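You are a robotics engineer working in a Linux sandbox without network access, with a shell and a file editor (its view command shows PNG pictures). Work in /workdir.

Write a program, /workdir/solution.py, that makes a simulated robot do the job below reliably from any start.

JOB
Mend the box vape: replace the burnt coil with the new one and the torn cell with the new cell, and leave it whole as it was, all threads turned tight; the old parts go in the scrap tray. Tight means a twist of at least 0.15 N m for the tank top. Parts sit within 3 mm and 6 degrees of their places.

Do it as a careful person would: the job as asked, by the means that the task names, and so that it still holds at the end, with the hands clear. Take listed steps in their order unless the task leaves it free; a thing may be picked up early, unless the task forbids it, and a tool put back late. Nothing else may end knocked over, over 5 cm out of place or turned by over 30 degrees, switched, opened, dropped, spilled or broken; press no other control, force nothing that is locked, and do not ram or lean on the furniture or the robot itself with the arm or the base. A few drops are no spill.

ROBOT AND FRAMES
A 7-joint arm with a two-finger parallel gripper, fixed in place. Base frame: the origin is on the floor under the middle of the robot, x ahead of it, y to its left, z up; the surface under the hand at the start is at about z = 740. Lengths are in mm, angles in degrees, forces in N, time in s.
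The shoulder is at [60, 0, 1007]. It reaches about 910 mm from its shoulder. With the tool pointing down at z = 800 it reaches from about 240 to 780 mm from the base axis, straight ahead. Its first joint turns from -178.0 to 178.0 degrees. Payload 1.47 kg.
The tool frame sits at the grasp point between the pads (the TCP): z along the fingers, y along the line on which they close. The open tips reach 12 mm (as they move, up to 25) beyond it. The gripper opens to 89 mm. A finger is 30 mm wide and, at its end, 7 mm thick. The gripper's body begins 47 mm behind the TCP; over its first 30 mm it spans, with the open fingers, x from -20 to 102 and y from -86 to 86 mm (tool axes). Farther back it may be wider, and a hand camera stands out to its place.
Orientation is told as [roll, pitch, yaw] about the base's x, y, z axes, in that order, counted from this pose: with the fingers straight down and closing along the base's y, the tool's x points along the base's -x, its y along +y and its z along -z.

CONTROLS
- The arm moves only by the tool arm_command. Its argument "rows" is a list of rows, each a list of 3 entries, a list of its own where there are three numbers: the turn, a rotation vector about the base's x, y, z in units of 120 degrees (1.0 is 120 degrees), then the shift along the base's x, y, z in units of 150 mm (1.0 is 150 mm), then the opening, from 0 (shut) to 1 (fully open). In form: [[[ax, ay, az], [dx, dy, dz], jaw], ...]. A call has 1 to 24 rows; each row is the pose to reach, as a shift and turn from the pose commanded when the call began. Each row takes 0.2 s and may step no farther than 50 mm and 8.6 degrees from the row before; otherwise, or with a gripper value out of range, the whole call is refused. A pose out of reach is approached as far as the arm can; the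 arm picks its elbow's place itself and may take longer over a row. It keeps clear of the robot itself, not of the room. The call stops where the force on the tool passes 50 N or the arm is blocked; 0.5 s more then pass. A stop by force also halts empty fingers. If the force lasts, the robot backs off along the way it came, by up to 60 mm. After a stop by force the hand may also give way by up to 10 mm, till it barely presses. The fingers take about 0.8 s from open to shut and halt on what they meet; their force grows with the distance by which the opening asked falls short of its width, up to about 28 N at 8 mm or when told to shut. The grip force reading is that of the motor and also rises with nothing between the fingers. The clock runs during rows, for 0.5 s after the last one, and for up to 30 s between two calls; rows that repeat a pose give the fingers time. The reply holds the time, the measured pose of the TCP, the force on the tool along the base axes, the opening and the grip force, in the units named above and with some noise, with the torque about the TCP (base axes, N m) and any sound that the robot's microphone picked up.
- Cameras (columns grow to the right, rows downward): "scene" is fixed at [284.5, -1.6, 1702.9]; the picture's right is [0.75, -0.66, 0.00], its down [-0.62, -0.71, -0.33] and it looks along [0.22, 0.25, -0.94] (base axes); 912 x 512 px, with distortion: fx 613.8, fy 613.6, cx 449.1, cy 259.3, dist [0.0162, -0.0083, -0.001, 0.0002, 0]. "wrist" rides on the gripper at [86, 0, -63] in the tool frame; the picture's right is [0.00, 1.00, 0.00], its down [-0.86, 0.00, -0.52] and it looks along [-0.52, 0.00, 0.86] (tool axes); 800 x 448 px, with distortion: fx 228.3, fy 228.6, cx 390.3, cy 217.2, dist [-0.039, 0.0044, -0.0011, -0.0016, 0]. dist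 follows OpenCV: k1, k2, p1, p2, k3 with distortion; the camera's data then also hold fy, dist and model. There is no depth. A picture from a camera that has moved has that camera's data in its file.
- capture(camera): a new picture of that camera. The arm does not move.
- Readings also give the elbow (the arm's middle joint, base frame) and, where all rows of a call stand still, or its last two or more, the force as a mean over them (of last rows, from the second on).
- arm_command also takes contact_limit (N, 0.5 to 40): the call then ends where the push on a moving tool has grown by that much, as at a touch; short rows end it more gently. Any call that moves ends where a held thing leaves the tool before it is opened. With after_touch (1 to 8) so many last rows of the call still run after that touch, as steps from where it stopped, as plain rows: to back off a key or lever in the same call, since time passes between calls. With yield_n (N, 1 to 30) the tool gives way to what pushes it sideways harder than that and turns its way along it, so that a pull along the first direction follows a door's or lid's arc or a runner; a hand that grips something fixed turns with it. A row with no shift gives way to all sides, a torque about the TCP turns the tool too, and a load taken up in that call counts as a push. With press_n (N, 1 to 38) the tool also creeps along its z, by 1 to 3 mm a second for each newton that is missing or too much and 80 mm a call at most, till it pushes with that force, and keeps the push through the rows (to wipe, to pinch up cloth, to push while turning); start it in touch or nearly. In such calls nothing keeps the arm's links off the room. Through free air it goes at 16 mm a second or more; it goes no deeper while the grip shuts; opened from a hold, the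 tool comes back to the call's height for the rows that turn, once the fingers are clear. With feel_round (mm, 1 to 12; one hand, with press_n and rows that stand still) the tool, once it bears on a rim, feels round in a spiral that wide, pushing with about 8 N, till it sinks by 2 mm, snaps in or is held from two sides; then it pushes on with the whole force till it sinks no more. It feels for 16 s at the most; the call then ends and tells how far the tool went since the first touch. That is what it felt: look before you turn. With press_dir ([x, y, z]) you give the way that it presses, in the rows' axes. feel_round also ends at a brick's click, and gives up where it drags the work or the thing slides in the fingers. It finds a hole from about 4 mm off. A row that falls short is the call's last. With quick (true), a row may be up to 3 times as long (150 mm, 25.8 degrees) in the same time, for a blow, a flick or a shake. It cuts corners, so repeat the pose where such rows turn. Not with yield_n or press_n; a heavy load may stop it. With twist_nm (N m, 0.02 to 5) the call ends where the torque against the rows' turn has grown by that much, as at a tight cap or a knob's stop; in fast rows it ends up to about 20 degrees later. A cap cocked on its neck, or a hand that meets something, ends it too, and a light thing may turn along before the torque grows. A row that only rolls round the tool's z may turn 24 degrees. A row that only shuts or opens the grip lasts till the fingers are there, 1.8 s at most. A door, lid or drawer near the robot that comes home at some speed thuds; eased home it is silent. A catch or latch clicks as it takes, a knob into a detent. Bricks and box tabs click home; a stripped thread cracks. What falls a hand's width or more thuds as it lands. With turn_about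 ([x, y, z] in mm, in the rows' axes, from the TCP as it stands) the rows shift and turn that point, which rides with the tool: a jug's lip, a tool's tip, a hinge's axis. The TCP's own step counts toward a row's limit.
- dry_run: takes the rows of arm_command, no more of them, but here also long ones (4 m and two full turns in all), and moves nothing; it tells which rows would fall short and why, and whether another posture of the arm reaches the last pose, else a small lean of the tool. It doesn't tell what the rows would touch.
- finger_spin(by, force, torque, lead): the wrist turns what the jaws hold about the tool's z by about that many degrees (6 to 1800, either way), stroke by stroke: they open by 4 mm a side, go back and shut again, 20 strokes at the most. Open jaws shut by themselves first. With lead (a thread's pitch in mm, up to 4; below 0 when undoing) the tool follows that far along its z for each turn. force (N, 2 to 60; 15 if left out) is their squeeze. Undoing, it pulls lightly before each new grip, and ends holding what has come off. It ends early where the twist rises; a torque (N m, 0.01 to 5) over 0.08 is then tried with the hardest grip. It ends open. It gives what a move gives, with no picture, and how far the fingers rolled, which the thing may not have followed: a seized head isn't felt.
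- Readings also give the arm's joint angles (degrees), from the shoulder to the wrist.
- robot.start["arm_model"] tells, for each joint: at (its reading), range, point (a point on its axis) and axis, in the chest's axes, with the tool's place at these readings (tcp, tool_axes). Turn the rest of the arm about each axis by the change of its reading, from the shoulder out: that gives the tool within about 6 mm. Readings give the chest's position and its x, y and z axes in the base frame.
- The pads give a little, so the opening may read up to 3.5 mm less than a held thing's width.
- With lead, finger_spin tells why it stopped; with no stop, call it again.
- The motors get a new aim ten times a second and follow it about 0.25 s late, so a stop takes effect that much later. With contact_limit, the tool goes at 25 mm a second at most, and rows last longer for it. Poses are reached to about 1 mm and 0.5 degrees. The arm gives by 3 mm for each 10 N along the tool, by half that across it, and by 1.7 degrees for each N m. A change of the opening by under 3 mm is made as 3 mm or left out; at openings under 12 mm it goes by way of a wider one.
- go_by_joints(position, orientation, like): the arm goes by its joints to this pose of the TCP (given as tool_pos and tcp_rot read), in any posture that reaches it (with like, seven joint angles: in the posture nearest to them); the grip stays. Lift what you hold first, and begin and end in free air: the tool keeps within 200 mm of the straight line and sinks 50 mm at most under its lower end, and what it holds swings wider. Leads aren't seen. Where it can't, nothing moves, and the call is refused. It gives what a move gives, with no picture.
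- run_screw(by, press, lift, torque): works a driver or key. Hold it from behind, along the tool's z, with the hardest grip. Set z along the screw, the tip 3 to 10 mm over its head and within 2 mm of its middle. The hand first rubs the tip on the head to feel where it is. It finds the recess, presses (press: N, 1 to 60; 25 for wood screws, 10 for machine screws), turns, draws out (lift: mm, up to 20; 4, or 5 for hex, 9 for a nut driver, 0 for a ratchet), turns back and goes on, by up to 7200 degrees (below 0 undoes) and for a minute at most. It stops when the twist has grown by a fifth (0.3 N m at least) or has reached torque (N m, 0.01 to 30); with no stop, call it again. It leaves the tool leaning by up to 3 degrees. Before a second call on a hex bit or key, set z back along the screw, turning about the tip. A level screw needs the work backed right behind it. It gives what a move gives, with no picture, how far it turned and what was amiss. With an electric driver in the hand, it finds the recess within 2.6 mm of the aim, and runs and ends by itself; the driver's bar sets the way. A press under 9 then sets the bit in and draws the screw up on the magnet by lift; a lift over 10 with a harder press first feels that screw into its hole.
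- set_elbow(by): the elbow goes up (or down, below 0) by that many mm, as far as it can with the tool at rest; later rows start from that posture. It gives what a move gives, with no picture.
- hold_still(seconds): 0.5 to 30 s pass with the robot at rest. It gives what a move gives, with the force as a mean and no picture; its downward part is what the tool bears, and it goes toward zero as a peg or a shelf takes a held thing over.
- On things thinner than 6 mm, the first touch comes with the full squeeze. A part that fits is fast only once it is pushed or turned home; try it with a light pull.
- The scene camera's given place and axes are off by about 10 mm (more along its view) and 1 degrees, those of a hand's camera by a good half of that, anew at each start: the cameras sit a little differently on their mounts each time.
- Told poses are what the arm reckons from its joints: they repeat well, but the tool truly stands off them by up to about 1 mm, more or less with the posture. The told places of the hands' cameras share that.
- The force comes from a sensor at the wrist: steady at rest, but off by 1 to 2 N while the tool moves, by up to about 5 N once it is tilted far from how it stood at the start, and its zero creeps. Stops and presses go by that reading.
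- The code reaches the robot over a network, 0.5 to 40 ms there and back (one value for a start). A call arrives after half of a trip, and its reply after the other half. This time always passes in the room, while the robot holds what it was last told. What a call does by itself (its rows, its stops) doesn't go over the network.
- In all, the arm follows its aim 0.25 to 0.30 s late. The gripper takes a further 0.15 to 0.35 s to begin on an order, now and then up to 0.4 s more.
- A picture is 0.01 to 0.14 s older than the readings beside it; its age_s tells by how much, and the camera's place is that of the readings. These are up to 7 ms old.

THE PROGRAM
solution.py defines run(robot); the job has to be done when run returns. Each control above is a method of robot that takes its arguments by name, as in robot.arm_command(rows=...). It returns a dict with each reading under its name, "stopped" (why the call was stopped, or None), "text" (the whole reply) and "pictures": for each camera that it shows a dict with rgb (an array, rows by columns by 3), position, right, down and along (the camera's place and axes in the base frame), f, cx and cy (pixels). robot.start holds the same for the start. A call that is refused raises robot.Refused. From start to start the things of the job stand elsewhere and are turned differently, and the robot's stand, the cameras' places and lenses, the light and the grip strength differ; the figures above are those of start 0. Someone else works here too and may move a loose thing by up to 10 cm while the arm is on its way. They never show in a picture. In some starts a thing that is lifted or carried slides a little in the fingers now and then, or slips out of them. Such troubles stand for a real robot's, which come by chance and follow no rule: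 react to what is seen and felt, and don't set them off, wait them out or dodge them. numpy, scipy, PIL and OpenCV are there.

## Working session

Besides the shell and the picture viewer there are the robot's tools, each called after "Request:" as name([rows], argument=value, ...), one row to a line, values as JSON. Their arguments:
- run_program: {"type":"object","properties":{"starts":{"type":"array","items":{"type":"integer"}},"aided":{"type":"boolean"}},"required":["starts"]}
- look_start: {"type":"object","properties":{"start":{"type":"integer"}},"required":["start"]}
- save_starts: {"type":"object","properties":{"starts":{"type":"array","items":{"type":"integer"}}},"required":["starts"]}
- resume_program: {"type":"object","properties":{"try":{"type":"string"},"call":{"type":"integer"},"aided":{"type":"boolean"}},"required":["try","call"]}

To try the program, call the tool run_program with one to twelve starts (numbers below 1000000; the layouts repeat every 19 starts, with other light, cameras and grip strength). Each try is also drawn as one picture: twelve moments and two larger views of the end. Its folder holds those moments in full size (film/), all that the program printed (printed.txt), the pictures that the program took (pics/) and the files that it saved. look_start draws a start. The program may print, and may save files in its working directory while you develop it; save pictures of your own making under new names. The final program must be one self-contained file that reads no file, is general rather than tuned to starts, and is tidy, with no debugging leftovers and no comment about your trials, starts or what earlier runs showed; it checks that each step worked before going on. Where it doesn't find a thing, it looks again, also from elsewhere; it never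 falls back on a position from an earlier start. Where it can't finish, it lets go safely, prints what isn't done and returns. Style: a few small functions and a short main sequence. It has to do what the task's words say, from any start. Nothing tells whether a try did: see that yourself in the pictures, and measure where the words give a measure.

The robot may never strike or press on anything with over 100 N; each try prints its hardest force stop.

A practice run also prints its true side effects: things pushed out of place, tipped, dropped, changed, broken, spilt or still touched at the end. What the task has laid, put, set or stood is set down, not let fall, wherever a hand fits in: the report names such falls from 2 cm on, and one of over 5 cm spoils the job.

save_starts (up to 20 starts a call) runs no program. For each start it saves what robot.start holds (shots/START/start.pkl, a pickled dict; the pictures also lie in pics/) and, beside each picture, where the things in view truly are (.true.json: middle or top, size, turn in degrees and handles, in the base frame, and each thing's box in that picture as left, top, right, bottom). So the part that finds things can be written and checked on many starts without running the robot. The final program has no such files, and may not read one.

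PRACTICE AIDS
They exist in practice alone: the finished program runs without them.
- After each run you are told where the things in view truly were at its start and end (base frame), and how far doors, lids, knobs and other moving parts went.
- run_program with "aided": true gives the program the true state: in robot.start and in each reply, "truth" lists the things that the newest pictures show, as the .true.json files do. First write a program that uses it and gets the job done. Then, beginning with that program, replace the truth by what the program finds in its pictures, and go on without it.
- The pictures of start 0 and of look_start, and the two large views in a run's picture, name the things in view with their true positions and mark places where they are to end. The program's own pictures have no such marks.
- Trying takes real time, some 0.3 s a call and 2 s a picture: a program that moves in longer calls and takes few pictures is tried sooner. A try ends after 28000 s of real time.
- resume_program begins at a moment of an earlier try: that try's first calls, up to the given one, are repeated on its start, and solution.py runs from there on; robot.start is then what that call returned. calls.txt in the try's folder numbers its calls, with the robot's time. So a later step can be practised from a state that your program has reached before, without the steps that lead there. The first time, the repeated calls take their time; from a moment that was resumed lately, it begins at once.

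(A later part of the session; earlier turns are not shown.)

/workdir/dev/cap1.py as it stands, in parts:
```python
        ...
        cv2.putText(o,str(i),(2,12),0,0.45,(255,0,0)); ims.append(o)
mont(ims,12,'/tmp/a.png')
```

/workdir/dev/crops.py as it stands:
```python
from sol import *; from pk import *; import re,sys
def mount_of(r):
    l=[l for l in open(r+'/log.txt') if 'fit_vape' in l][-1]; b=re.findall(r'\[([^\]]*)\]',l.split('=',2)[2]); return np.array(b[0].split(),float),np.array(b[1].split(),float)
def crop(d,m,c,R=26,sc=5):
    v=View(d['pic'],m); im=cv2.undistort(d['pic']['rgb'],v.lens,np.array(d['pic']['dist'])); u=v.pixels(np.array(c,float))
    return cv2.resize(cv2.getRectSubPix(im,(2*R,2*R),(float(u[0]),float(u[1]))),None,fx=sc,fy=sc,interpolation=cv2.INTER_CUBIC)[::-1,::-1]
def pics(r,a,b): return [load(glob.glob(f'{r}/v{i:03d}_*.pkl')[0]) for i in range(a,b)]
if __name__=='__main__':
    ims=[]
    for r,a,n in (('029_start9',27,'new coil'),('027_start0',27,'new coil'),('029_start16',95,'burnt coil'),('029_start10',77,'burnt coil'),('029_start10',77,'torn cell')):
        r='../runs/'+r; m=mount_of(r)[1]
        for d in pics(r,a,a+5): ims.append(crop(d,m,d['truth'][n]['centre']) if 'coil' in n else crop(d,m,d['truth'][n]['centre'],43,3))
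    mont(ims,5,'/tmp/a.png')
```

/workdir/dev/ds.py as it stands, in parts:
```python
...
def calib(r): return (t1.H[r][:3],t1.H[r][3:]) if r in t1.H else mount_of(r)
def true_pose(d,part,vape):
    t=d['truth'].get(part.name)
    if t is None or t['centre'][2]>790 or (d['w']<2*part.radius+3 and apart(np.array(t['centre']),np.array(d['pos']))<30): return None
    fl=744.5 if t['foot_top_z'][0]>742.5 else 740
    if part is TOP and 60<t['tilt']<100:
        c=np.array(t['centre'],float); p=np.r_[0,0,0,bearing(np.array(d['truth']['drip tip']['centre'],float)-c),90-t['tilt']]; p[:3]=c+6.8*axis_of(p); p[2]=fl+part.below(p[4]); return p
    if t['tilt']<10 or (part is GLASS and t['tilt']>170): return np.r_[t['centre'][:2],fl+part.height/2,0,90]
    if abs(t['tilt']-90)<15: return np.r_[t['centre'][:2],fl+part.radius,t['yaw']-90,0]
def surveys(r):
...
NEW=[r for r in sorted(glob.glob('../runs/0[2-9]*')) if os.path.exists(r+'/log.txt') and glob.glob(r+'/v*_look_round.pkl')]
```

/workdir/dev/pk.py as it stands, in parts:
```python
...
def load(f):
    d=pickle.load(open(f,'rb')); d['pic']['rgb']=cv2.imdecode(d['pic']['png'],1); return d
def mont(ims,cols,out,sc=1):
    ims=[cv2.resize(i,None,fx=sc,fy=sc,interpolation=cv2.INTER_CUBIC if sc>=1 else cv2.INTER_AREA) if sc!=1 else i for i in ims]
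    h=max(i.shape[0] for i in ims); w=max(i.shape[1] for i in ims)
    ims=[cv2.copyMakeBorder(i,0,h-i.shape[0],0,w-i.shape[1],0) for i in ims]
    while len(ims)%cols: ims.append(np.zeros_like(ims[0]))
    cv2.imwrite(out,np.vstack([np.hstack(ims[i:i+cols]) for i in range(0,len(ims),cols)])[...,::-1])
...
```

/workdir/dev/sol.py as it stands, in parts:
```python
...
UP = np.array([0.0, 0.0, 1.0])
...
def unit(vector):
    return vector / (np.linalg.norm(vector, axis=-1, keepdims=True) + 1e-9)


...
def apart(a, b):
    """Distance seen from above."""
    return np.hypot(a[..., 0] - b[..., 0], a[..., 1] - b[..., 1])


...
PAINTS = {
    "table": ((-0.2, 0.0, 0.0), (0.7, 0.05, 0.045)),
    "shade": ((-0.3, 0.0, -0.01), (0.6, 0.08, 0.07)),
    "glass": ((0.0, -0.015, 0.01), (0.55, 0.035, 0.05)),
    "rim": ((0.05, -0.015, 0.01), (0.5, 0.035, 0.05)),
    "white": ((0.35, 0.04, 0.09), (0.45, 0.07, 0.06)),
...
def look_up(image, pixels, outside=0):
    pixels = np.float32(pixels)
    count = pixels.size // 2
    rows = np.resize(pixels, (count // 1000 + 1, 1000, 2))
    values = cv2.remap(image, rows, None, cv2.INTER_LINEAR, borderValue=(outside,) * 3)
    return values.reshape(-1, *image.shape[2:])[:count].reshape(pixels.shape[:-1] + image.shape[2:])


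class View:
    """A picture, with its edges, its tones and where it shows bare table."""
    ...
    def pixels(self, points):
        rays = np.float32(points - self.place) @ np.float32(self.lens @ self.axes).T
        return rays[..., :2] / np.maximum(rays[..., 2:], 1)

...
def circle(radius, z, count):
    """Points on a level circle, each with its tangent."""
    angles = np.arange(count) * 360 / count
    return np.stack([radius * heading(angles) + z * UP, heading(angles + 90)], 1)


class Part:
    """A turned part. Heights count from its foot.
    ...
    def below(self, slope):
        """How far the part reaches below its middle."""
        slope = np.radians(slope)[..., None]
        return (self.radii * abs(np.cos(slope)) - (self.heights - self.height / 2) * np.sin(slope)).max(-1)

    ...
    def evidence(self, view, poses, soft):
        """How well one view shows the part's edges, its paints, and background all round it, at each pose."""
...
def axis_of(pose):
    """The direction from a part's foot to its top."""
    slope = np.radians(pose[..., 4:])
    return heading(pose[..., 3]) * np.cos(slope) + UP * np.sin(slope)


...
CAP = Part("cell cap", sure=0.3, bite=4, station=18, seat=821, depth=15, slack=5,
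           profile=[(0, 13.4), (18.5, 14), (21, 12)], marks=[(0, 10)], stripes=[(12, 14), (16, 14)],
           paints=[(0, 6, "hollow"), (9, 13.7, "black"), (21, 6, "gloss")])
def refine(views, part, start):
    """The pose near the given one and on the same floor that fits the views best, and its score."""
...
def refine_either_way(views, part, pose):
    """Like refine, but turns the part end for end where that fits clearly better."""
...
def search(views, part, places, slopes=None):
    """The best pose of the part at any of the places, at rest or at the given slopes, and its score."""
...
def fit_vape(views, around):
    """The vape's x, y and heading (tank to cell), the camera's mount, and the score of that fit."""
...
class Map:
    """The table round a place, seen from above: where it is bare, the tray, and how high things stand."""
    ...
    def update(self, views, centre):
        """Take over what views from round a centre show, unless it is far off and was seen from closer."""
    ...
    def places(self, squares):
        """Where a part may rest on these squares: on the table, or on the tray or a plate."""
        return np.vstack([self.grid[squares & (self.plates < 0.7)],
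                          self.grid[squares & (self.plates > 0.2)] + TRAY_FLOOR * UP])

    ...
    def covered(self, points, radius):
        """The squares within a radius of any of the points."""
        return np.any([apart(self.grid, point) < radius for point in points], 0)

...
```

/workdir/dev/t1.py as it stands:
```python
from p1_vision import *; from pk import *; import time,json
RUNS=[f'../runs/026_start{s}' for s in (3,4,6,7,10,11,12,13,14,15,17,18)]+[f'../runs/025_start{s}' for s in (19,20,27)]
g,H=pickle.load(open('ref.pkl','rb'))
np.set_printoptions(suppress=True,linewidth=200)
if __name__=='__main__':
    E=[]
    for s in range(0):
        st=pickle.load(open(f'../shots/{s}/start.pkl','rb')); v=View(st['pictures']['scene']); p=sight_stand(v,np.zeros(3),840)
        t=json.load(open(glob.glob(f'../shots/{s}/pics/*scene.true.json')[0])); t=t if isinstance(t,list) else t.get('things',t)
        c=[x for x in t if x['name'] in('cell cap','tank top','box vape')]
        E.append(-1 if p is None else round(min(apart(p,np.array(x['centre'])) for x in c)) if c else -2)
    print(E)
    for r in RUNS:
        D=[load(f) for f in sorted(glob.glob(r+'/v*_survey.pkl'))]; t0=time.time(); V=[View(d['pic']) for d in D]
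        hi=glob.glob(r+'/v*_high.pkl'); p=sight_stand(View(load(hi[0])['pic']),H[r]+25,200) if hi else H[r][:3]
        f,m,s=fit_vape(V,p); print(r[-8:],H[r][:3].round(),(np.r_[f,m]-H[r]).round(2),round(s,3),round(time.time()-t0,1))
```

```bash
cd /workdir/dev && cat > rp.py <<'E'
from sol import *; from pk import *; import json,re,os,sys
np.set_printoptions(suppress=True,precision=2,linewidth=200)
def pic(r,i):
    d=json.load(open(f'../runs/{r}/pics/{i:03d}_wrist.json')); d['rgb']=np.ascontiguousarray(cv2.imread(f'../runs/{r}/pics/{i:03d}_wrist.png')[...,::-1]); return d
def ids(r): return sorted(int(os.path.basename(f).split('_')[0]) for f in glob.glob(f'../runs/{r}/pics/*_wrist.png'))
def cal(r):
    f=f'/tmp/cal_{r}.pkl'
    if not os.path.exists(f):
        I=ids(r); V=[View(pic(r,i)) for i in I[2:7]]; c=np.mean([v.place for v in V],0)
        pickle.dump(fit_vape(V,c),open(f,'wb'))
    return pickle.load(open(f,'rb'))
def overlay(p,m,part,pose,R=24,sc=4,extra=None):
    v=View(p,m); im=cv2.undistort(p['rgb'],v.lens,np.array(p['dist'])); u=v.pixels(pose[:3])
    im=cv2.resize(cv2.getRectSubPix(im,(2*R,2*R),(float(u[0]),float(u[1]))),None,fx=sc,fy=sc,interpolation=cv2.INTER_CUBIC)
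    im=np.uint8(255*(im/255.)**0.55)
    for q,col in ((pose,(255,0,0)),(extra,(0,255,0))):
        if q is None: continue
        a=axis_of(q); s=unit(np.cross(a,[1,1,1])); F=np.array([np.cross(s,a),s,a])
        for x in (v.pixels(q[:3]+circle(part.radii[0],-part.height/2,24)[:,0]@F)-u+R-0.5+0.5)*sc: cv2.circle(im,(int(x[0]),int(x[1])),1,col,-1)
    return im
E
cat > r1.py <<'E'
from rp import *
r='046_start83'; vape,m,s=cal(r); print(vape,m,s); I=ids(r); ims=[]
for c in [396,418,439,460,480,565,586,606,627,648,670,950,970,1075,1181,1206]:
    k=I.index(c); P=[pic(r,i) for i in I[k-5:k]]; V=[View(p,m) for p in P]; cen=np.mean([v.place for v in V],0)
    M=Map(vape); M.update(V,cen)
    cv=View(pic(r,c),m)
    pose,s=search(V,CAP,M.places(M.covered([cen],16)|M.filled&M.covered([cen],40)))
    print(c,cen[:2],pose,round(s,2),refine_either_way([cv],CAP,pose))
    ims+=[lab(overlay(p,m,CAP,pose,R=22,sc=3),str(c)) for p in P]+[cv2.resize(overlay(pic(r,c),m,CAP,pose,R=44,sc=3),(132,132),interpolation=cv2.INTER_AREA)]
mont(ims,12,'/tmp/a.png')
E
python r1.py
```

```text
[569.98  74.66 -89.91] [ 0.52 -1.72  3.26  0.14  0.06  0.54] 0.5425908810546832
396 [659.4   47.72] [619.46  25.08 750.5    0.    90.  ] 0.34 (array([622.45,  16.47, 750.5 ,   0.  ,  90.  ]), np.float64(0.18525466894196296))
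418 [622.98  15.65] [618.63  18.19 750.5    0.    90.  ] 0.48 (array([617.81,  16.78, 750.5 ,   0.  ,  90.  ]), np.float64(0.24576032217130275))
439 [623.2   19.61] [617.29  14.48 750.5    0.    90.  ] 0.51 (array([618.99,  13.27, 750.5 ,   0.  ,  90.  ]), np.float64(0.15284864284307295))
460 [619.1   15.75] [616.51  13.77 750.5    0.    90.  ] 0.5 (array([616.96,  11.68, 750.5 ,   0.  ,  90.  ]), np.float64(0.25874398365061163))
480 [619.22  15.6 ] [617.75  15.44 750.5    0.    90.  ] 0.46 (array([618.97,  14.98, 750.5 ,   0.  ,  90.  ]), np.float64(0.22192111677721396))
565 [594.95 -64.98] [594.09 -64.37 750.5    0.    90.  ] 0.55 (array([591.25, -62.56, 750.5 ,   0.  ,  90.  ]), np.float64(0.3027482242215605))
586 [599.08 -64.86] [593.58 -64.26 750.5    0.    90.  ] 0.53 (array([592.52, -63.61, 750.5 ,   0.  ,  90.  ]), np.float64(0.4825023938069034))
606 [598.96 -64.98] [592.93 -63.63 750.5    0.    90.  ] 0.54 (array([598.45, -61.48, 750.5 ,   0.  ,  90.  ]), np.float64(0.31837380813901534))
627 [595.04 -65.  ] [592.21 -64.19 750.5    0.    90.  ] 0.54 (array([591.15, -62.7 , 750.5 ,   0.  ,  90.  ]), np.float64(0.5534921999512372))
648 [595.01 -64.78] [590.58 -63.35 750.5    0.    90.  ] 0.57 (array([592.19, -60.08, 750.5 ,   0.  ,  90.  ]), np.float64(0.3241189648039271))
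670 [595.02 -64.86] [590.33 -66.78 750.5    0.    90.  ] 0.58 (array([591.11, -66.31, 750.5 ,   0.  ,  90.  ]), np.float64(0.4609088253991235))
950 [659.2   15.93] [655.92  14.67 750.5    0.    90.  ] 0.54 (array([654.63,  15.19, 750.5 ,   0.  ,  90.  ]), np.float64(0.36459782750924546))
970 [659.36  15.8 ] [655.8   14.38 750.5    0.    90.  ] 0.54 (array([656.3 ,  13.85, 750.5 ,   0.  ,  90.  ]), np.float64(0.40847351130184223))
1075 [514.82 -32.74] [511.9 -30.8 750.5   0.   90. ] 0.54 (array([511.89, -29.55, 750.5 ,   0.  ,  90.  ]), np.float64(0.4433289186405233))
1181 [643.04 -16.72] [637.83 -12.7  754.   297.58   0.  ] 0.54 (array([638.12, -14.11, 754.  , 302.23,   0.  ]), np.float64(0.4105369037190093))
1206 [515.31 -32.82] [510.69 -31.73 750.5    0.    90.  ] 0.76 (array([509.84, -31.98, 750.5 ,   0.  ,  90.  ]), np.float64(0.46416121497248103))
```

View /tmp/a.png

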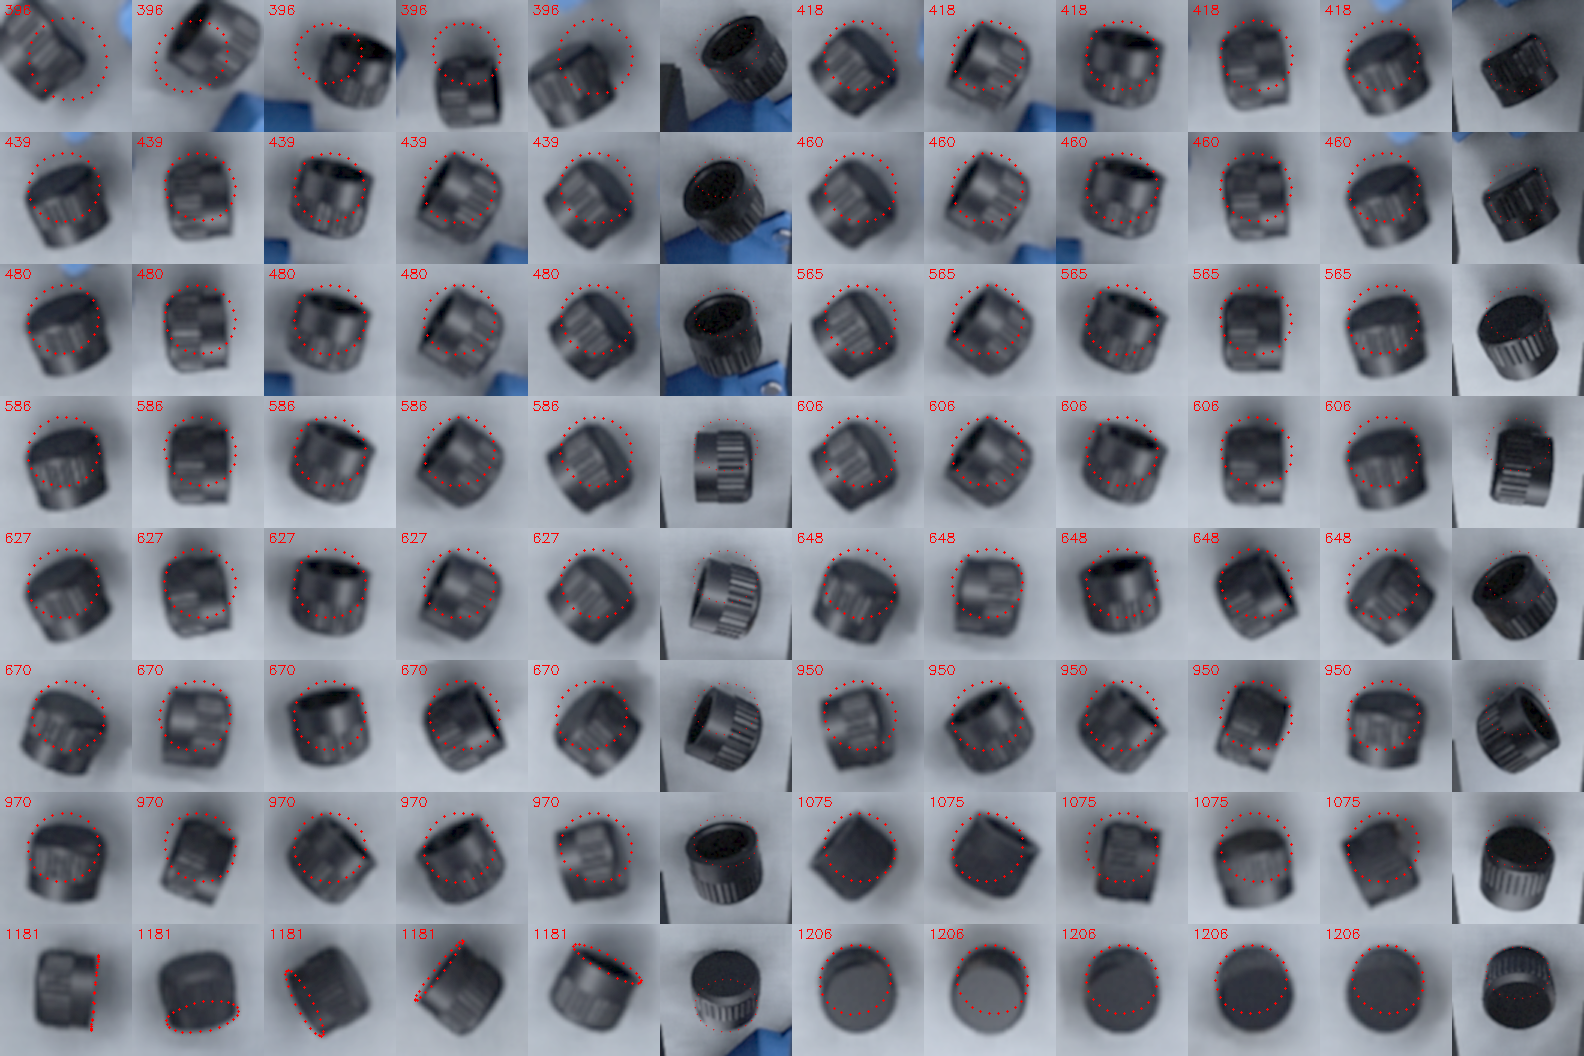

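```bash
cd /workdir/dev && cat > r2.py <<'E'
from rp import *
r='046_start83'; vape,m,s=cal(r); I=ids(r); ims=[]
for c in [418,565,648,950,1075,1181,1206]:
    k=I.index(c); P=[pic(r,i) for i in I[k-5:k]]; V=[View(p,m) for p in P]; cen=np.mean([v.place for v in V],0)
    M=Map(vape); M.update(V,cen)
    pl=M.places(M.covered([cen],16))
    for sl in ((90,),(-90,),(0,)):
        pose,s=search(V,CAP,pl,sl)
        E=np.array([CAP.evidence(v,pose[None],False) for v in V])[...,0].T
        print(c,pose,round(s,2),'e',E[0],'p',E[1],'h',E[2])
    ims+=[lab(overlay(p,m,CAP,pose,R=22,sc=3),str(c)) for p in P]
    a=axis_of(pose)
    for v in V:
        f=unit(v.place-pose[:3])@a
        print('   ',round(f,2),'foot',look_up(v.tone,v.pixels(pose[:3]-a*10.5)),'top',look_up(v.tone,v.pixels(pose[:3]+a*10.5)),'flank',look_up(v.tone,v.pixels(pose[:3]+UP*14))) if c in (565,1075) else 0
mont(ims,10,'/tmp/a.png')
E
python r2.py; cat cap4.py | head -50; cat h5.py
```

```text
418 [618.63  18.19 750.5    0.    90.  ] 0.48 e [0.29 0.27 0.55 0.45 0.39] p [0.9  0.9  0.86 0.87 0.9 ] h [0.91 0.75 0.76 0.86 0.77]
418 [618.04  18.52 750.5    0.   -90.  ] 0.05 e [0.17 0.16 0.28 0.28 0.2 ] p [0.12 0.13 0.12 0.14 0.09] h [0.79 0.88 0.86 0.83 0.71]
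418 [620.87  17.68 754.    -8.82   0.  ] 0.43 e [0.44 0.45 0.52 0.34 0.44] p [0.13 0.81 0.68 0.76 0.12] h [0.89 0.88 0.85 0.9  0.79]
565 [594.13 -64.34 750.5    0.    90.  ] 0.55 e [0.33 0.29 0.46 0.3  0.5 ] p [0.94 0.88 0.85 0.85 0.93] h [0.94 0.96 0.89 0.9  0.94]
565 [597.15 -54.21 750.5    0.   -90.  ] 0.06 e [0.27 0.18 0.23 0.36 0.2 ] p [0.12 0.11 0.08 0.13 0.16] h [0.82 0.65 0.81 0.93 0.86]
565 [594.42 -64.45 754.   158.51   0.  ] 0.48 e [0.56 0.52 0.51 0.46 0.57] p [0.74 0.83 0.5  0.67 0.55] h [0.92 0.96 0.88 0.82 0.86]
    0.3 foot [-1.05  0.01 -0.03] top [-1.71 -0.04 -0.09] flank [-1.11  0.02 -0.01]
    -0.26 foot [-2.34 -0.07 -0.08] top [-1.59  0.01 -0.07] flank [-1.12  0.03  0.  ]
    -0.32 foot [-2.57 -0.08 -0.05] top [-1.26  0.01 -0.04] flank [-1.28  0.01 -0.01]
    -0.11 foot [-1.03 -0.   -0.03] top [-2.01 -0.13 -0.19] flank [-1.4   0.02 -0.04]
    0.36 foot [-1.58 -0.01 -0.05] top [-2.25 -0.1  -0.16] flank [-1.42 -0.   -0.05]
648 [590.58 -63.36 750.5    0.    90.  ] 0.57 e [0.43 0.5  0.59 0.32 0.37] p [0.89 0.89 0.88 0.82 0.86] h [0.93 0.92 0.85 0.89 0.91]
648 [594.89 -55.77 750.5    0.   -90.  ] 0.07 e [0.12 0.27 0.18 0.23 0.09] p [0.13 0.12 0.09 0.19 0.29] h [0.81 0.72 0.65 0.89 0.85]
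648 [591.59 -62.87 754.   184.77   0.  ] 0.5 e [0.59 0.52 0.58 0.48 0.55] p [0.72 0.76 0.74 0.7  0.75] h [0.88 0.95 0.89 0.82 0.79]
950 [655.92  14.67 750.5    0.    90.  ] 0.54 e [0.39 0.5  0.33 0.23 0.46] p [0.92 0.85 0.86 0.89 0.95] h [0.95 0.85 0.89 0.9  0.87]
950 [654.68  16.63 750.5    0.   -90.  ] 0.06 e [0.08 0.3  0.26 0.25 0.22] p [0.11 0.13 0.13 0.14 0.09] h [0.89 0.95 0.84 0.9  0.9 ]
950 [655.84  15.53 754.   140.98   0.  ] 0.52 e [0.5  0.59 0.49 0.47 0.54] p [0.79 0.76 0.79 0.76 0.62] h [0.93 0.92 0.89 0.83 0.89]
1075 [511.9 -30.8 750.5   0.   90. ] 0.54 e [0.44 0.38 0.47 0.44 0.31] p [0.71 0.59 0.95 0.96 0.87] h [0.93 0.95 0.88 0.93 0.94]
1075 [511.23 -30.93 750.5    0.   -90.  ] 0.06 e [0.28 0.23 0.29 0.26 0.2 ] p [0.13 0.15 0.13 0.13 0.14] h [0.89 0.92 0.91 0.91 0.86]
1075 [511.05 -32.68 754.    76.87   0.  ] 0.53 e [0.48 0.55 0.45 0.57 0.39] p [0.84 0.8  0.88 0.64 0.85] h [0.9  0.94 0.89 0.9  0.86]
    -0.17 foot [-1.57 -0.   -0.1 ] top [-1.88  0.02 -0.06] flank [-1.88 -0.01 -0.08]
    -0.26 foot [-2.28 -0.06 -0.14] top [-2.02  0.   -0.12] flank [-1.98 -0.02 -0.12]
    0.06 foot [-1.    0.01 -0.05] top [-1.37  0.02  0.01] flank [-1.41  0.01 -0.04]
    0.32 foot [-0.8   0.02 -0.01] top [-2.3   0.06 -0.01] flank [-1.02  0.01 -0.01]
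    0.07 foot [-1.38 -0.03 -0.08] top [-1.49  0.04 -0.  ] flank [-1.76 -0.01 -0.1 ]
1181 [637.28 -11.9  750.5    0.    90.  ] 0.51 e [0.38 0.55 0.38 0.31 0.37] p [0.92 0.68 0.84 0.9  0.9 ] h [0.95 0.89 0.91 0.91 0.92]
1181 [636.52  -6.34 750.5    0.   -90.  ] 0.08 e [0.19 0.2  0.27 0.14 0.2 ] p [0.11 0.14 0.12 0.12 0.37] h [0.85 0.87 0.68 0.58 0.9 ]
1181 [637.83 -12.7  754.   297.58   0.  ] 0.54 e [0.42 0.63 0.52 0.45 0.56] p [0.87 0.69 0.91 0.77 0.72] h [0.89 0.96 0.91 0.89 0.91]
1206 [510.69 -31.73 750.5    0.    90.  ] 0.76 e [0.74 0.79 0.8  0.81 0.8 ] p [0.98 0.96 0.93 0.59 0.81] h [0.93 0.91 0.87 0.95 0.92]
1206 [510.66 -31.64 750.5    0.   -90.  ] 0.08 e [0.47 0.51 0.49 0.51 0.49] p [0.12 0.12 0.12 0.15 0.13] h [0.87 0.9  0.9  0.96 0.87]
1206 [511.16 -32.25 754.   -27.4    0.  ] 0.41 e [0.27 0.13 0.34 0.32 0.22] p [0.18 0.62 0.85 0.77 0.89] h [0.93 0.85 0.87 0.96 0.91]
from cap2 import *
P=C([(0,13.4),(18.5,14),(21,12)],[(0,10)],[(0,6,"hollow"),(4,13.5,"gloss"),(15,14,"gloss"),(21,8,"dark")],[(12,14),(16,14)])
def st(i):
    r,a,b,m,p=X[i]; V=[View(x,m) for x in a]; H=[View(x,m) for x in b]
    p=refine(V,P,p.copy())[0]; ax=axis_of(p); s=f'{i:2d} {r[8:]:12s}{p[4]:4.0f} '
    for v in V+H:
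        sight=unit(v.place-p[:3]); c=sight@ax; side=unit(np.cross(ax,sight)); F=np.array([np.cross(side,ax),side,ax])
        if v in H: s+=' ||'
        if abs(c)<0.25: continue
        L=lambda r,h:look_up(v.tone,v.pixels(p[:3]+circle(r,h,12)[:,0]@F))[:,0]
        h=10.5*np.sign(c); s+=f" {'T' if c>0 else 'O'}{np.median(L(5,h)):.1f}/{np.median(L(11.2,h)):.1f}"
        if v in H: s+=f' flank {L(14,3)[[0,1,-1]].mean():.1f}'
    return s
print('\n'.join(mp.Pool(2).map(st,range(len(X)))))
from hv import *
import hv
for P,n in ((GLASS,(16,0,0,0)),(TOP,(16,8,6,6))):
    VAR.clear(); VAR[P.name]=P; PART[0]=P
    R=sum(mp.Pool(2).map(one,jobs_for(P,n,'037'),1),[])
    for x in R:
        if x[3] and x[5]<70 and (ang(x)>20 or x[4]<P.sure+.03) or not x[3] and x[4]>P.sure: print(x)
```

View /tmp/a.png

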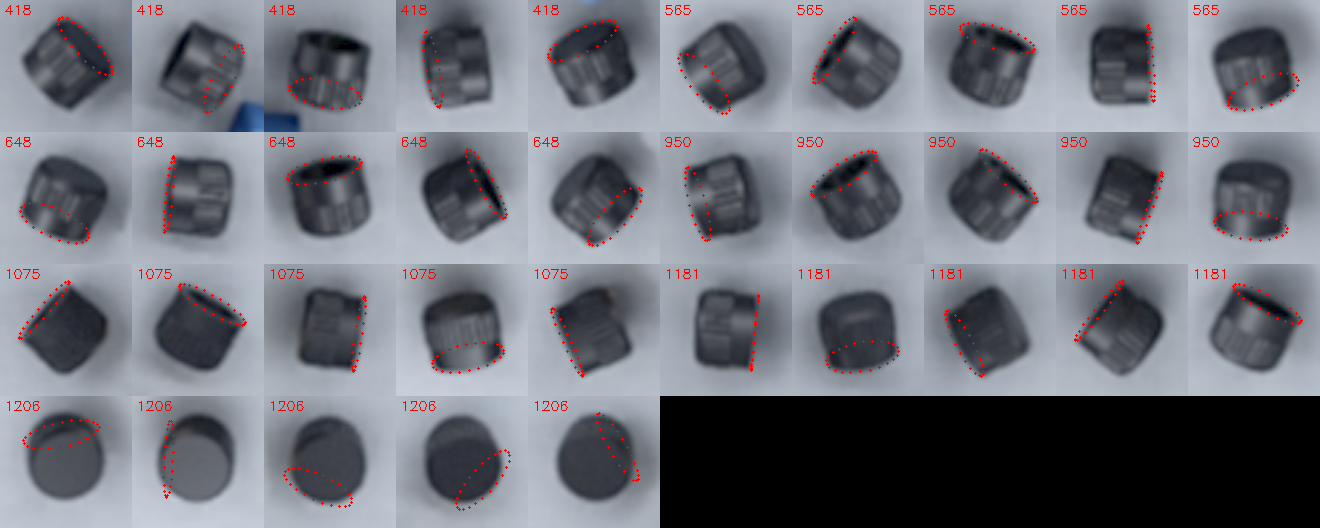

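```bash
cd /workdir/dev && cat cap2.py; cat cap3.py; cat cap1.py | head -40; ls ../runs | sed 's/_start.*//' | uniq -c | tr '\n' ' '; ls /tmp/*.pkl
```

```text
from ds import *
import multiprocessing as mp
cv2.setNumThreads(1); np.set_printoptions(suppress=True,precision=2,linewidth=220)
def cases():
    A=pickle.load(open('/tmp/caps.pkl','rb')); out=[]
    L=[c for c in A if c[3]['tilt']<100]; U=[c for c in A if c[3]['tilt']>100]
    for i,(r,fs,hov,t) in enumerate(L): out.append((r,fs,hov,np.r_[t['centre'][:2],754,t['yaw']-90+180*(i<8 or i in(12,24)),0]))
    for r,fs,hov,t in U: out.append((r,fs,hov,np.r_[t['centre'][:2],750.5,0,-90]))
    S=[]
    for r in NEW:
        if r[8:]<'034': continue
        for fs in surveys(r)[::-1]:
            d=pickle.load(open(fs[-1],'rb')); t=d['truth'].get('cell cap')
            if t is None or t['centre'][2]>790 or t['tilt']>10 or d['w']<40 or apart(np.array(t['centre']),np.array(d['pos']))>40: continue
            hov=[f for f in sorted(glob.glob(r+'/v*_pick.pkl')) if f>fs[-1]][:1]
            S.append((r,fs,hov,np.r_[t['centre'][:2],750.5,0,90])); break
    return out+S[::3]
if not os.path.exists('/tmp/capv.pkl'):
    X=[]
    for r,fs,hov,p in cases():
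        m=calib(r)[1]; X.append((r,[load(f)['pic'] for f in fs],[load(f)['pic'] for f in hov],m,p))
    pickle.dump(X,open('/tmp/capv.pkl','wb'))
X=pickle.load(open('/tmp/capv.pkl','rb'))
VAR={}
def one(i):
    r,a,b,m,p=X[i]; V=[View(x,m) for x in a]; H=[View(x,m) for x in b]; out={}
    for k,P in VAR.items():
        p=p.copy(); p[2]=740+P.below(p[4])
        t,f=refine(V,P,p.copy()),refine(V,P,end_for_end(p))
        row=[t[1],f[1],apart(t[0],p),abs((t[0][3]-p[3]+180)%360-180)]
        if H:
            th,fh=refine(H,P,t[0].copy()),refine(H,P,end_for_end(t[0])); row+=[th[1],fh[1],apart(th[0],p)]
        else: row+=[np.nan]*3
        out[k]=row
    return out
def main():
    R=mp.Pool(2).map(one,range(len(X)),1); sl=np.array([x[4][4] for x in X])
    for k in VAR:
        A=np.array([r[k] for r in R]); print('==',k)
        for s in (0,-90,90):
            B=A[sl==s]; f=lambda v,n=8:' '.join(f'{x:.2f}' for x in np.sort(v)[:n])
            print(f'  {s:3d} score',f(B[:,0],4),'| ratio',f(B[:,0]/B[:,1]),f'med {np.median(B[:,0]/B[:,1]):.2f}','| err',f(-B[:,2],2),f(-B[:,3],2) if s==0 else '')
            print('      hover',f(B[:,4],4),'| ratio',f(B[:,4]/B[:,5]),f'med {np.nanmedian(B[:,4]/B[:,5]):.2f}','| err',f(-B[:,6],3))
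def C(profile,marks,paints,stripes=()): return Part("cell cap",profile,marks,paints,sure=.3,bite=4,station=0,seat=0,depth=0,slack=0,stripes=stripes)
from cap2 import *
import warnings; warnings.simplefilter('ignore')
P2=[(0,13.4),(18.5,14),(21,12)]
PAINTS['h2']=((-2.8,0,0),(0.25,0.3,0.3))
PAINTS['g2']=((-1.3,0,0),(0.8,0.15,0.15))
PAINTS['g3']=((-1.8,0,0),(0.7,0.17,0.17))
S=[(12,14),(16,14)]
VAR.update(e=C(P2,[(0,10)],[(0,6,"h2"),(9,13.7,"g3"),(21,6,"gloss")],S),f=C(P2,[(0,10)],[(0,6,"h2"),(9,13.7,"g3"),(21,6,"g2")],[(14,14)]))
main()
R=[one(i) for i in range(32,44)]; print([np.round(r['f'][4],2) for r in R])
import hv
hv.VAR.update(now=CAP,**VAR); hv.main(CAP,(4,3,6,6),'034')
from ds import *
C=[c for c in pickle.load(open('/tmp/caps.pkl','rb')) if c[3]['tilt']<100]
ims=[]
for i in range(int(sys.argv[1]),min(int(sys.argv[2]),len(C))):
    r,fs,hov,t=C[i]; m=calib(r)[1]; c=np.array(t['centre']); ax=heading(t['yaw']-90)
    for f in fs+(hov or fs[:1]):
        d=load(f); v=View(d['pic'],m); im=cv2.undistort(d['pic']['rgb'],v.lens,np.array(d['pic']['dist']))
        u=v.pixels(c); w=v.pixels(c+ax)-u; a=np.degrees(np.arctan2(w[1],w[0])); s=np.linalg.norm(v.place-c)/228*2.6
        M=cv2.getRotationMatrix2D((float(u[0]),float(u[1])),float(a),float(s)); M[:,2]+=65-u
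        o=cv2.warpAffine(im,M,(130,130),flags=cv2.INTER_CUBIC); o=np.uint8(255*(o/255.)**0.55)
        cv2.putText(o,str(i),(2,12),0,0.45,(255,0,0)); ims.append(o)
mont(ims,12,'/tmp/a.png')
      1 002       1 004       1 005       1 006       1 007       1 008       1 009       1 010       1 011       1 012       1 013       1 014       1 015       1 016       1 017       1 018       1 019       1 020       1 021       1 022       1 023       6 024       3 025      12 026       1 027       1 028       4 029       6 030       1 031       1 032       2 033       7 034      12 035       1 036      12 037      12 038      12 039      12 040      12 041      10 042      10 043       1 044      12 045      12 046       1 047 /tmp/R.pkl
/tmp/R13.pkl
/tmp/Rh.pkl
/tmp/cal_046_start83.pkl
/tmp/caps.pkl
/tmp/capv.pkl
```

```bash
cd /workdir/dev && cat > cap5.py <<'E'
from ds import *
import rp
X=pickle.load(open('/tmp/capv.pkl','rb')); have={x[0] for x in X if x[4][4]!=90}
print(len(X),[ (s,sum(x[4][4]==s for x in X)) for s in (0,-90,90)],sorted(h[8:] for h in have))
N=[];S=[]
for r in NEW:
    if r[8:]<'037' or r in have: continue
    seen=set(); st=0
    for fs in surveys(r):
        d=pickle.load(open(fs[-1],'rb')); t=d['truth'].get('cell cap')
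        if t is None or t['centre'][2]>790 or d['w']<40 or apart(np.array(t['centre']),np.array(d['pos']))>60: continue
        key=tuple(np.array(t['centre'][:2])//5)
        if key in seen: continue
        seen.add(key); k=int(os.path.basename(fs[-1])[1:4]); hov=glob.glob(f'{r}/v{k+1:03d}_pick.pkl')
        fl=744.5 if t['foot_top_z'][0]>742.5 else 740
        try: m=calib(r)[1]
        except Exception: continue
        if t['tilt']<10:
            if not st: S.append((r,fs,hov,m,np.r_[t['centre'][:2],fl+10.5,0,90]))
            st=1
        elif t['tilt']>170: N.append((r,fs,hov,m,np.r_[t['centre'][:2],fl+10.5,0,-90]))
        elif abs(t['tilt']-90)<10: N.append((r,fs,hov,m,np.r_[t['centre'][:2],fl+14,t['yaw']-90,0]))
print(len(N),len(S))
Y=[(r,[load(f)['pic'] for f in fs],[load(f)['pic'] for f in hov],m,p) for r,fs,hov,m,p in N+S[::4]]
r='046_start83'; vape,m,s=rp.cal(r); I=rp.ids(r)
for c,p in [(418,[618.5,18,754,171,0]),(565,[594.4,-64.4,754,158.5,0]),(648,[591.6,-62.9,754,184.8,0]),(950,[655.8,15.5,754,141,0]),(1075,[511,-32.7,754,77,0]),(1181,[637.8,-12.7,754,297.6,0]),(1206,[510.7,-31.7,750.5,0,90])]:
    k=I.index(c); Y.append(('../runs/'+r,[rp.pic(r,i) for i in I[k-5:k]],[rp.pic(r,c)],m,np.array(p,float)))
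pickle.dump(X+Y,open('/tmp/capv2.pkl','wb'))
ims=[]
for i,(r,a,b,m,p) in enumerate(Y):
    if p[4]==0 and '046' not in r:
        ims+=[lab(rp.overlay(x,m,CAP,p,R=22,sc=3),str(i+len(X))) for x in a]+[cv2.resize(rp.overlay((b or a)[0],m,CAP,p,R=44,sc=2),(132,132))]
mont(ims,12,'/tmp/a.png')
E
python cap5.py
```

```text
44 [(0, np.int64(25)), (-90, np.int64(7)), (90, np.int64(12))] ['037_start9', '038_start3', '038_start4', '038_start5', '039_start10', '039_start12', '039_start13', '039_start15', '039_start8']
8 50
```

View /tmp/a.png

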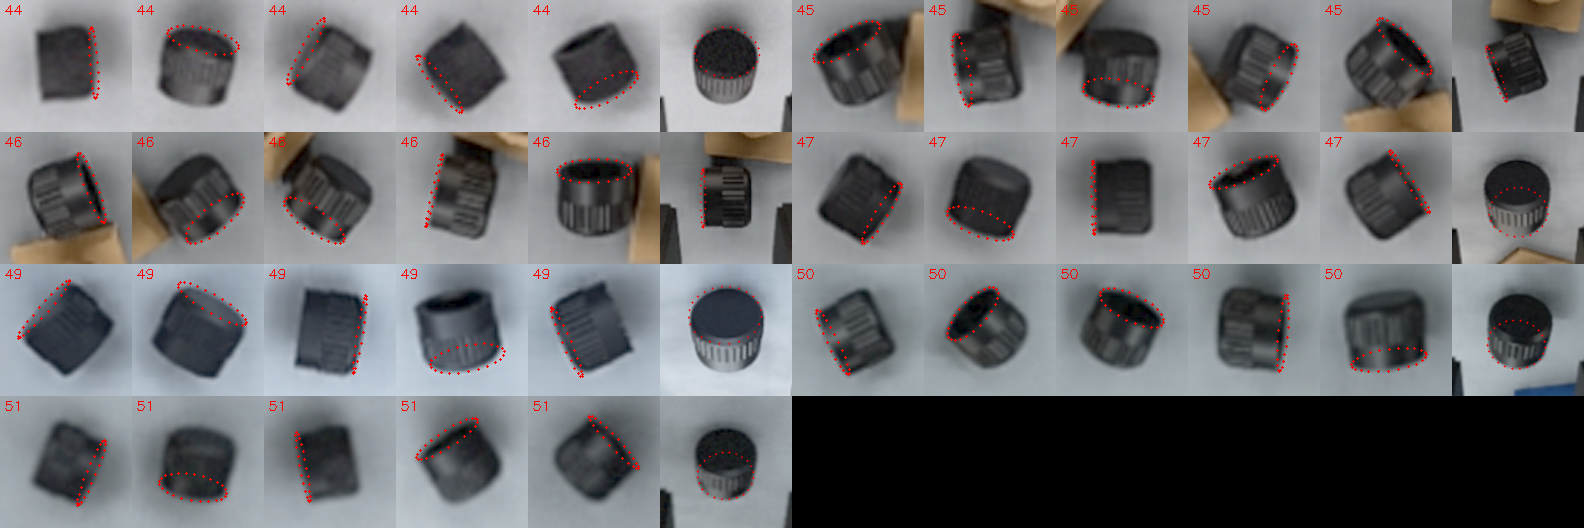

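```bash
cd /workdir/dev && cat > cap6.py <<'E'
from ds import *
import multiprocessing as mp, sol, warnings; warnings.simplefilter('ignore')
cv2.setNumThreads(1); np.set_printoptions(suppress=True,precision=2,linewidth=220)
X=pickle.load(open('/tmp/capv2.pkl','rb'))
for i in (44,49): X[i][4][3]+=180
VAR={}
def one(i):
    r,a,b,m,p=X[i]; V=[View(x,m) for x in a]; out={}
    fl=740 if p[2]-CAP.below(p[4])<742 else 744
    for k,P in VAR.items():
        def R(h,s): return refine(V,P,np.r_[p[:2],fl+P.below(s),h,s])
        S={90:R(0,90),-90:R(0,-90)}
        if p[4]==0: S[0]=R(p[3],0); S[180]=R(p[3]+180,0)
        else: S[0]=max((R(h,0) for h in range(0,360,60)),key=lambda x:x[1]); S[180]=S[0]
        out[k]={s:(v[1],apart(v[0],p),np.array([P.evidence(w,v[0][None],False) for w in V])[...,0]) for s,v in S.items()}
    return out
def main():
    R=mp.Pool(2).map(one,range(len(X)),1); sl=np.array([x[4][4] for x in X]); pickle.dump(R,open('/tmp/Rc.pkl','wb'))
    f=lambda v,n=8:' '.join(f'{x:.2f}' for x in np.sort(v)[:n])+f' (med {np.median(v):.2f})'
    for k in VAR:
        print('==',k)
        for s in (0,-90,90):
            B=[r[k] for r,t in zip(R,sl) if t==s]; g=lambda t:np.array([b[t][0] for b in B])
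            print(f'  {s:3d} score',f(g(s),3),'err',f([-b[s][1] for b in B],2),*[f'| vs {t}: '+f(g(s)/g(t),6 if (s,t) in((0,90),(0,180)) else 2) for t in (90,-90,0,180) if t!=s and (t!=180 or s==0)])
    return R
def C(profile,marks,paints,stripes=()): return Part("cell cap",profile,marks,paints,sure=.3,bite=4,station=0,seat=0,depth=0,slack=0,stripes=stripes)
P2=[(0,13.4),(18.5,14),(21,12)]; S=[(12,14),(16,14)]
if __name__=='__main__':
    VAR.update(now=CAP,gl=C(P2,[(0,10)],[(0,6,"hollow"),(9,13.7,"gloss"),(21,6,"gloss")],S),
      gl0=C(P2,[(0,10)],[(0,6,"hollow"),(9,13.7,"gloss"),(21,6,"gloss")]))
    main()
E
time python cap6.py
```

```text
== now
    0 score 0.37 0.40 0.42 (med 0.53) err -1.61 -1.41 (med -0.57) | vs 90: 0.79 0.89 0.89 0.92 0.94 0.96 (med 1.14) | vs -90: 5.10 5.10 (med 7.53) | vs 180: 0.87 0.99 1.00 1.03 1.03 1.04 (med 1.12)
  -90 score 0.44 0.51 0.52 (med 0.55) err -1.03 -1.01 (med -0.57) | vs 90: 1.91 2.07 (med 2.23) | vs 0: 1.56 1.67 (med 1.79)
   90 score 0.54 0.57 0.57 (med 0.67) err -1.28 -1.08 (med -0.47) | vs -90: 4.86 5.12 (med 7.27) | vs 0: 1.39 1.45 (med 1.71)
== gl
    0 score 0.39 0.39 0.41 (med 0.50) err -1.54 -1.37 (med -0.56) | vs 90: 0.86 0.91 0.91 0.91 0.94 0.96 (med 1.05) | vs -90: 3.35 3.39 (med 5.55) | vs 180: 0.83 0.98 1.00 1.01 1.02 1.03 (med 1.16)
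  -90 score 0.41 0.47 0.49 (med 0.52) err -1.05 -1.05 (med -0.58) | vs 90: 1.55 1.81 (med 2.01) | vs 0: 1.56 1.70 (med 1.82)
   90 score 0.54 0.55 0.57 (med 0.67) err -1.28 -1.08 (med -0.47) | vs -90: 5.47 5.47 (med 7.74) | vs 0: 1.51 1.56 (med 1.80)
== gl0
    0 score 0.38 0.43 0.44 (med 0.54) err -3.69 -1.67 (med -0.55) | vs 90: 0.81 0.92 0.96 0.97 0.99 1.02 (med 1.14) | vs -90: 3.29 3.30 (med 5.13) | vs 180: 0.82 0.89 1.01 1.02 1.02 1.02 (med 1.18)
  -90 score 0.46 0.52 0.55 (med 0.57) err -1.10 -0.94 (med -0.58) | vs 90: 1.72 2.00 (med 2.20) | vs 0: 1.56 1.75 (med 1.91)
   90 score 0.54 0.55 0.57 (med 0.67) err -1.28 -1.08 (med -0.47) | vs -90: 5.15 5.24 (med 7.71) | vs 0: 1.46 1.46 (med 1.71)
real	1m10.345s
user	2m14.920s
sys	0m1.898s
```

```bash
cd /workdir/dev && cat > cap7.py <<'E'
from cap6 import *
PAINTS['b2']=((-1.55,0,0),(0.8,0.16,0.16))
VAR.update(a=C(P2,[(0,10),(9,13.7)],[(0,6,"hollow"),(9,13.7,"b2"),(21,6,"gloss")],[(14,14)]),
 b=C(P2,[(0,10)],[(0,6,"hollow"),(9,13.7,"b2"),(21,11,"gloss")],[(14,14)]),
 c=C([(0,13.4),(19.5,14),(21,12.5)],[(0,10.5),(0,13.4)],[(0,6,"hollow"),(9,13.7,"b2"),(21,11,"gloss")],[(14,14)]))
R=main(); sl=np.array([x[4][4] for x in X])
for k in VAR:
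  for s,t in ((0,90),(90,0),(0,180)):
    A=np.array([[r[k][u][2].mean(0) for u in (s,t)] for r,q in zip(R,sl) if q==s])
    print(k,s,t,'true',np.median(A[:,0],0),'false',np.median(A[:,1],0),'edge ratio',np.sort(A[:,0,0]/A[:,1,0])[:5],'min true e',np.sort(A[:,0,0])[:3],'max false e',np.sort(A[:,1,0])[-3:])
E
time python cap7.py
```

```text
== a
    0 score 0.40 0.41 0.41 (med 0.51) err -1.51 -1.46 (med -0.57) | vs 90: 0.82 0.87 0.89 0.91 0.95 0.96 (med 1.06) | vs -90: 3.47 3.54 (med 5.60) | vs 180: 1.02 1.03 1.03 1.05 1.07 1.08 (med 1.18)
  -90 score 0.43 0.50 0.52 (med 0.55) err -1.09 -0.98 (med -0.57) | vs 90: 1.77 1.94 (med 2.14) | vs 0: 1.66 1.86 (med 1.93)
   90 score 0.51 0.53 0.53 (med 0.63) err -1.44 -1.10 (med -0.48) | vs -90: 4.87 4.90 (med 7.16) | vs 0: 1.43 1.56 (med 1.72)
== b
    0 score 0.44 0.44 0.49 (med 0.57) err -1.41 -1.39 (med -0.62) | vs 90: 1.12 1.14 1.19 1.19 1.19 1.20 (med 1.29) | vs -90: 3.96 4.17 (med 6.65) | vs 180: 0.92 0.97 1.00 1.02 1.02 1.02 (med 1.10)
  -90 score 0.45 0.53 0.54 (med 0.56) err -1.08 -0.96 (med -0.60) | vs 90: 0.78 0.81 (med 0.89) | vs 0: 1.51 1.58 (med 1.84)
   90 score 0.54 0.55 0.56 (med 0.66) err -1.28 -1.17 (med -0.48) | vs -90: 5.20 5.21 (med 7.18) | vs 0: 1.48 1.49 (med 1.68)
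== c
    0 score 0.44 0.45 0.47 (med 0.55) err -1.53 -1.52 (med -0.58) | vs 90: 1.12 1.15 1.16 1.16 1.17 1.17 (med 1.29) | vs -90: 3.97 4.00 (med 6.36) | vs 180: 0.88 0.99 1.00 1.01 1.02 1.03 (med 1.11)
  -90 score 0.44 0.53 0.53 (med 0.55) err -0.95 -0.95 (med -0.60) | vs 90: 0.77 0.79 (med 0.88) | vs 0: 1.48 1.58 (med 1.89)
   90 score 0.53 0.55 0.56 (med 0.65) err -1.31 -1.22 (med -0.46) | vs -90: 5.07 5.14 (med 6.97) | vs 0: 1.49 1.57 (med 1.74)
a 0 90 true [0.46 0.78 0.9 ] false [0.36 0.84 0.89] edge ratio [1.02 1.14 1.15 1.16 1.17] min true e [0.39 0.4  0.41] max false e [0.44 0.44 0.46]
a 90 0 true [0.67 0.81 0.89] false [0.21 0.71 0.88] edge ratio [2.81 2.88 2.91 2.94 2.95] min true e [0.53 0.57 0.6 ] max false e [0.25 0.26 0.26]
a 0 180 true [0.46 0.78 0.9 ] false [0.38 0.66 0.89] edge ratio [1.   1.03 1.04 1.06 1.09] min true e [0.39 0.4  0.41] max false e [0.44 0.44 0.45]
b 0 90 true [0.53 0.82 0.9 ] false [0.34 0.76 0.9 ] edge ratio [1.3  1.31 1.38 1.39 1.4 ] min true e [0.45 0.46 0.46] max false e [0.4  0.41 0.42]
b 90 0 true [0.74 0.78 0.89] false [0.24 0.67 0.88] edge ratio [2.68 2.73 2.75 2.77 2.78] min true e [0.6  0.65 0.68] max false e [0.29 0.29 0.3 ]
b 0 180 true [0.53 0.82 0.9 ] false [0.48 0.67 0.89] edge ratio [0.96 0.97 1.   1.01 1.01] min true e [0.45 0.46 0.46] max false e [0.53 0.53 0.55]
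c 0 90 true [0.51 0.81 0.9 ] false [0.34 0.76 0.9 ] edge ratio [1.23 1.29 1.31 1.36 1.37] min true e [0.45 0.46 0.46] max false e [0.4  0.41 0.41]
c 90 0 true [0.72 0.79 0.89] false [0.21 0.69 0.88] edge ratio [2.89 2.89 2.97 2.97 3.01] min true e [0.55 0.62 0.65] max false e [0.26 0.26 0.27]
c 0 180 true [0.51 0.81 0.9 ] false [0.46 0.67 0.9 ] edge ratio [0.93 0.99 1.   1.   1.02] min true e [0.45 0.46 0.46] max false e [0.51 0.51 0.53]
real	1m11.995s
user	2m17.955s
sys	0m1.860s
```

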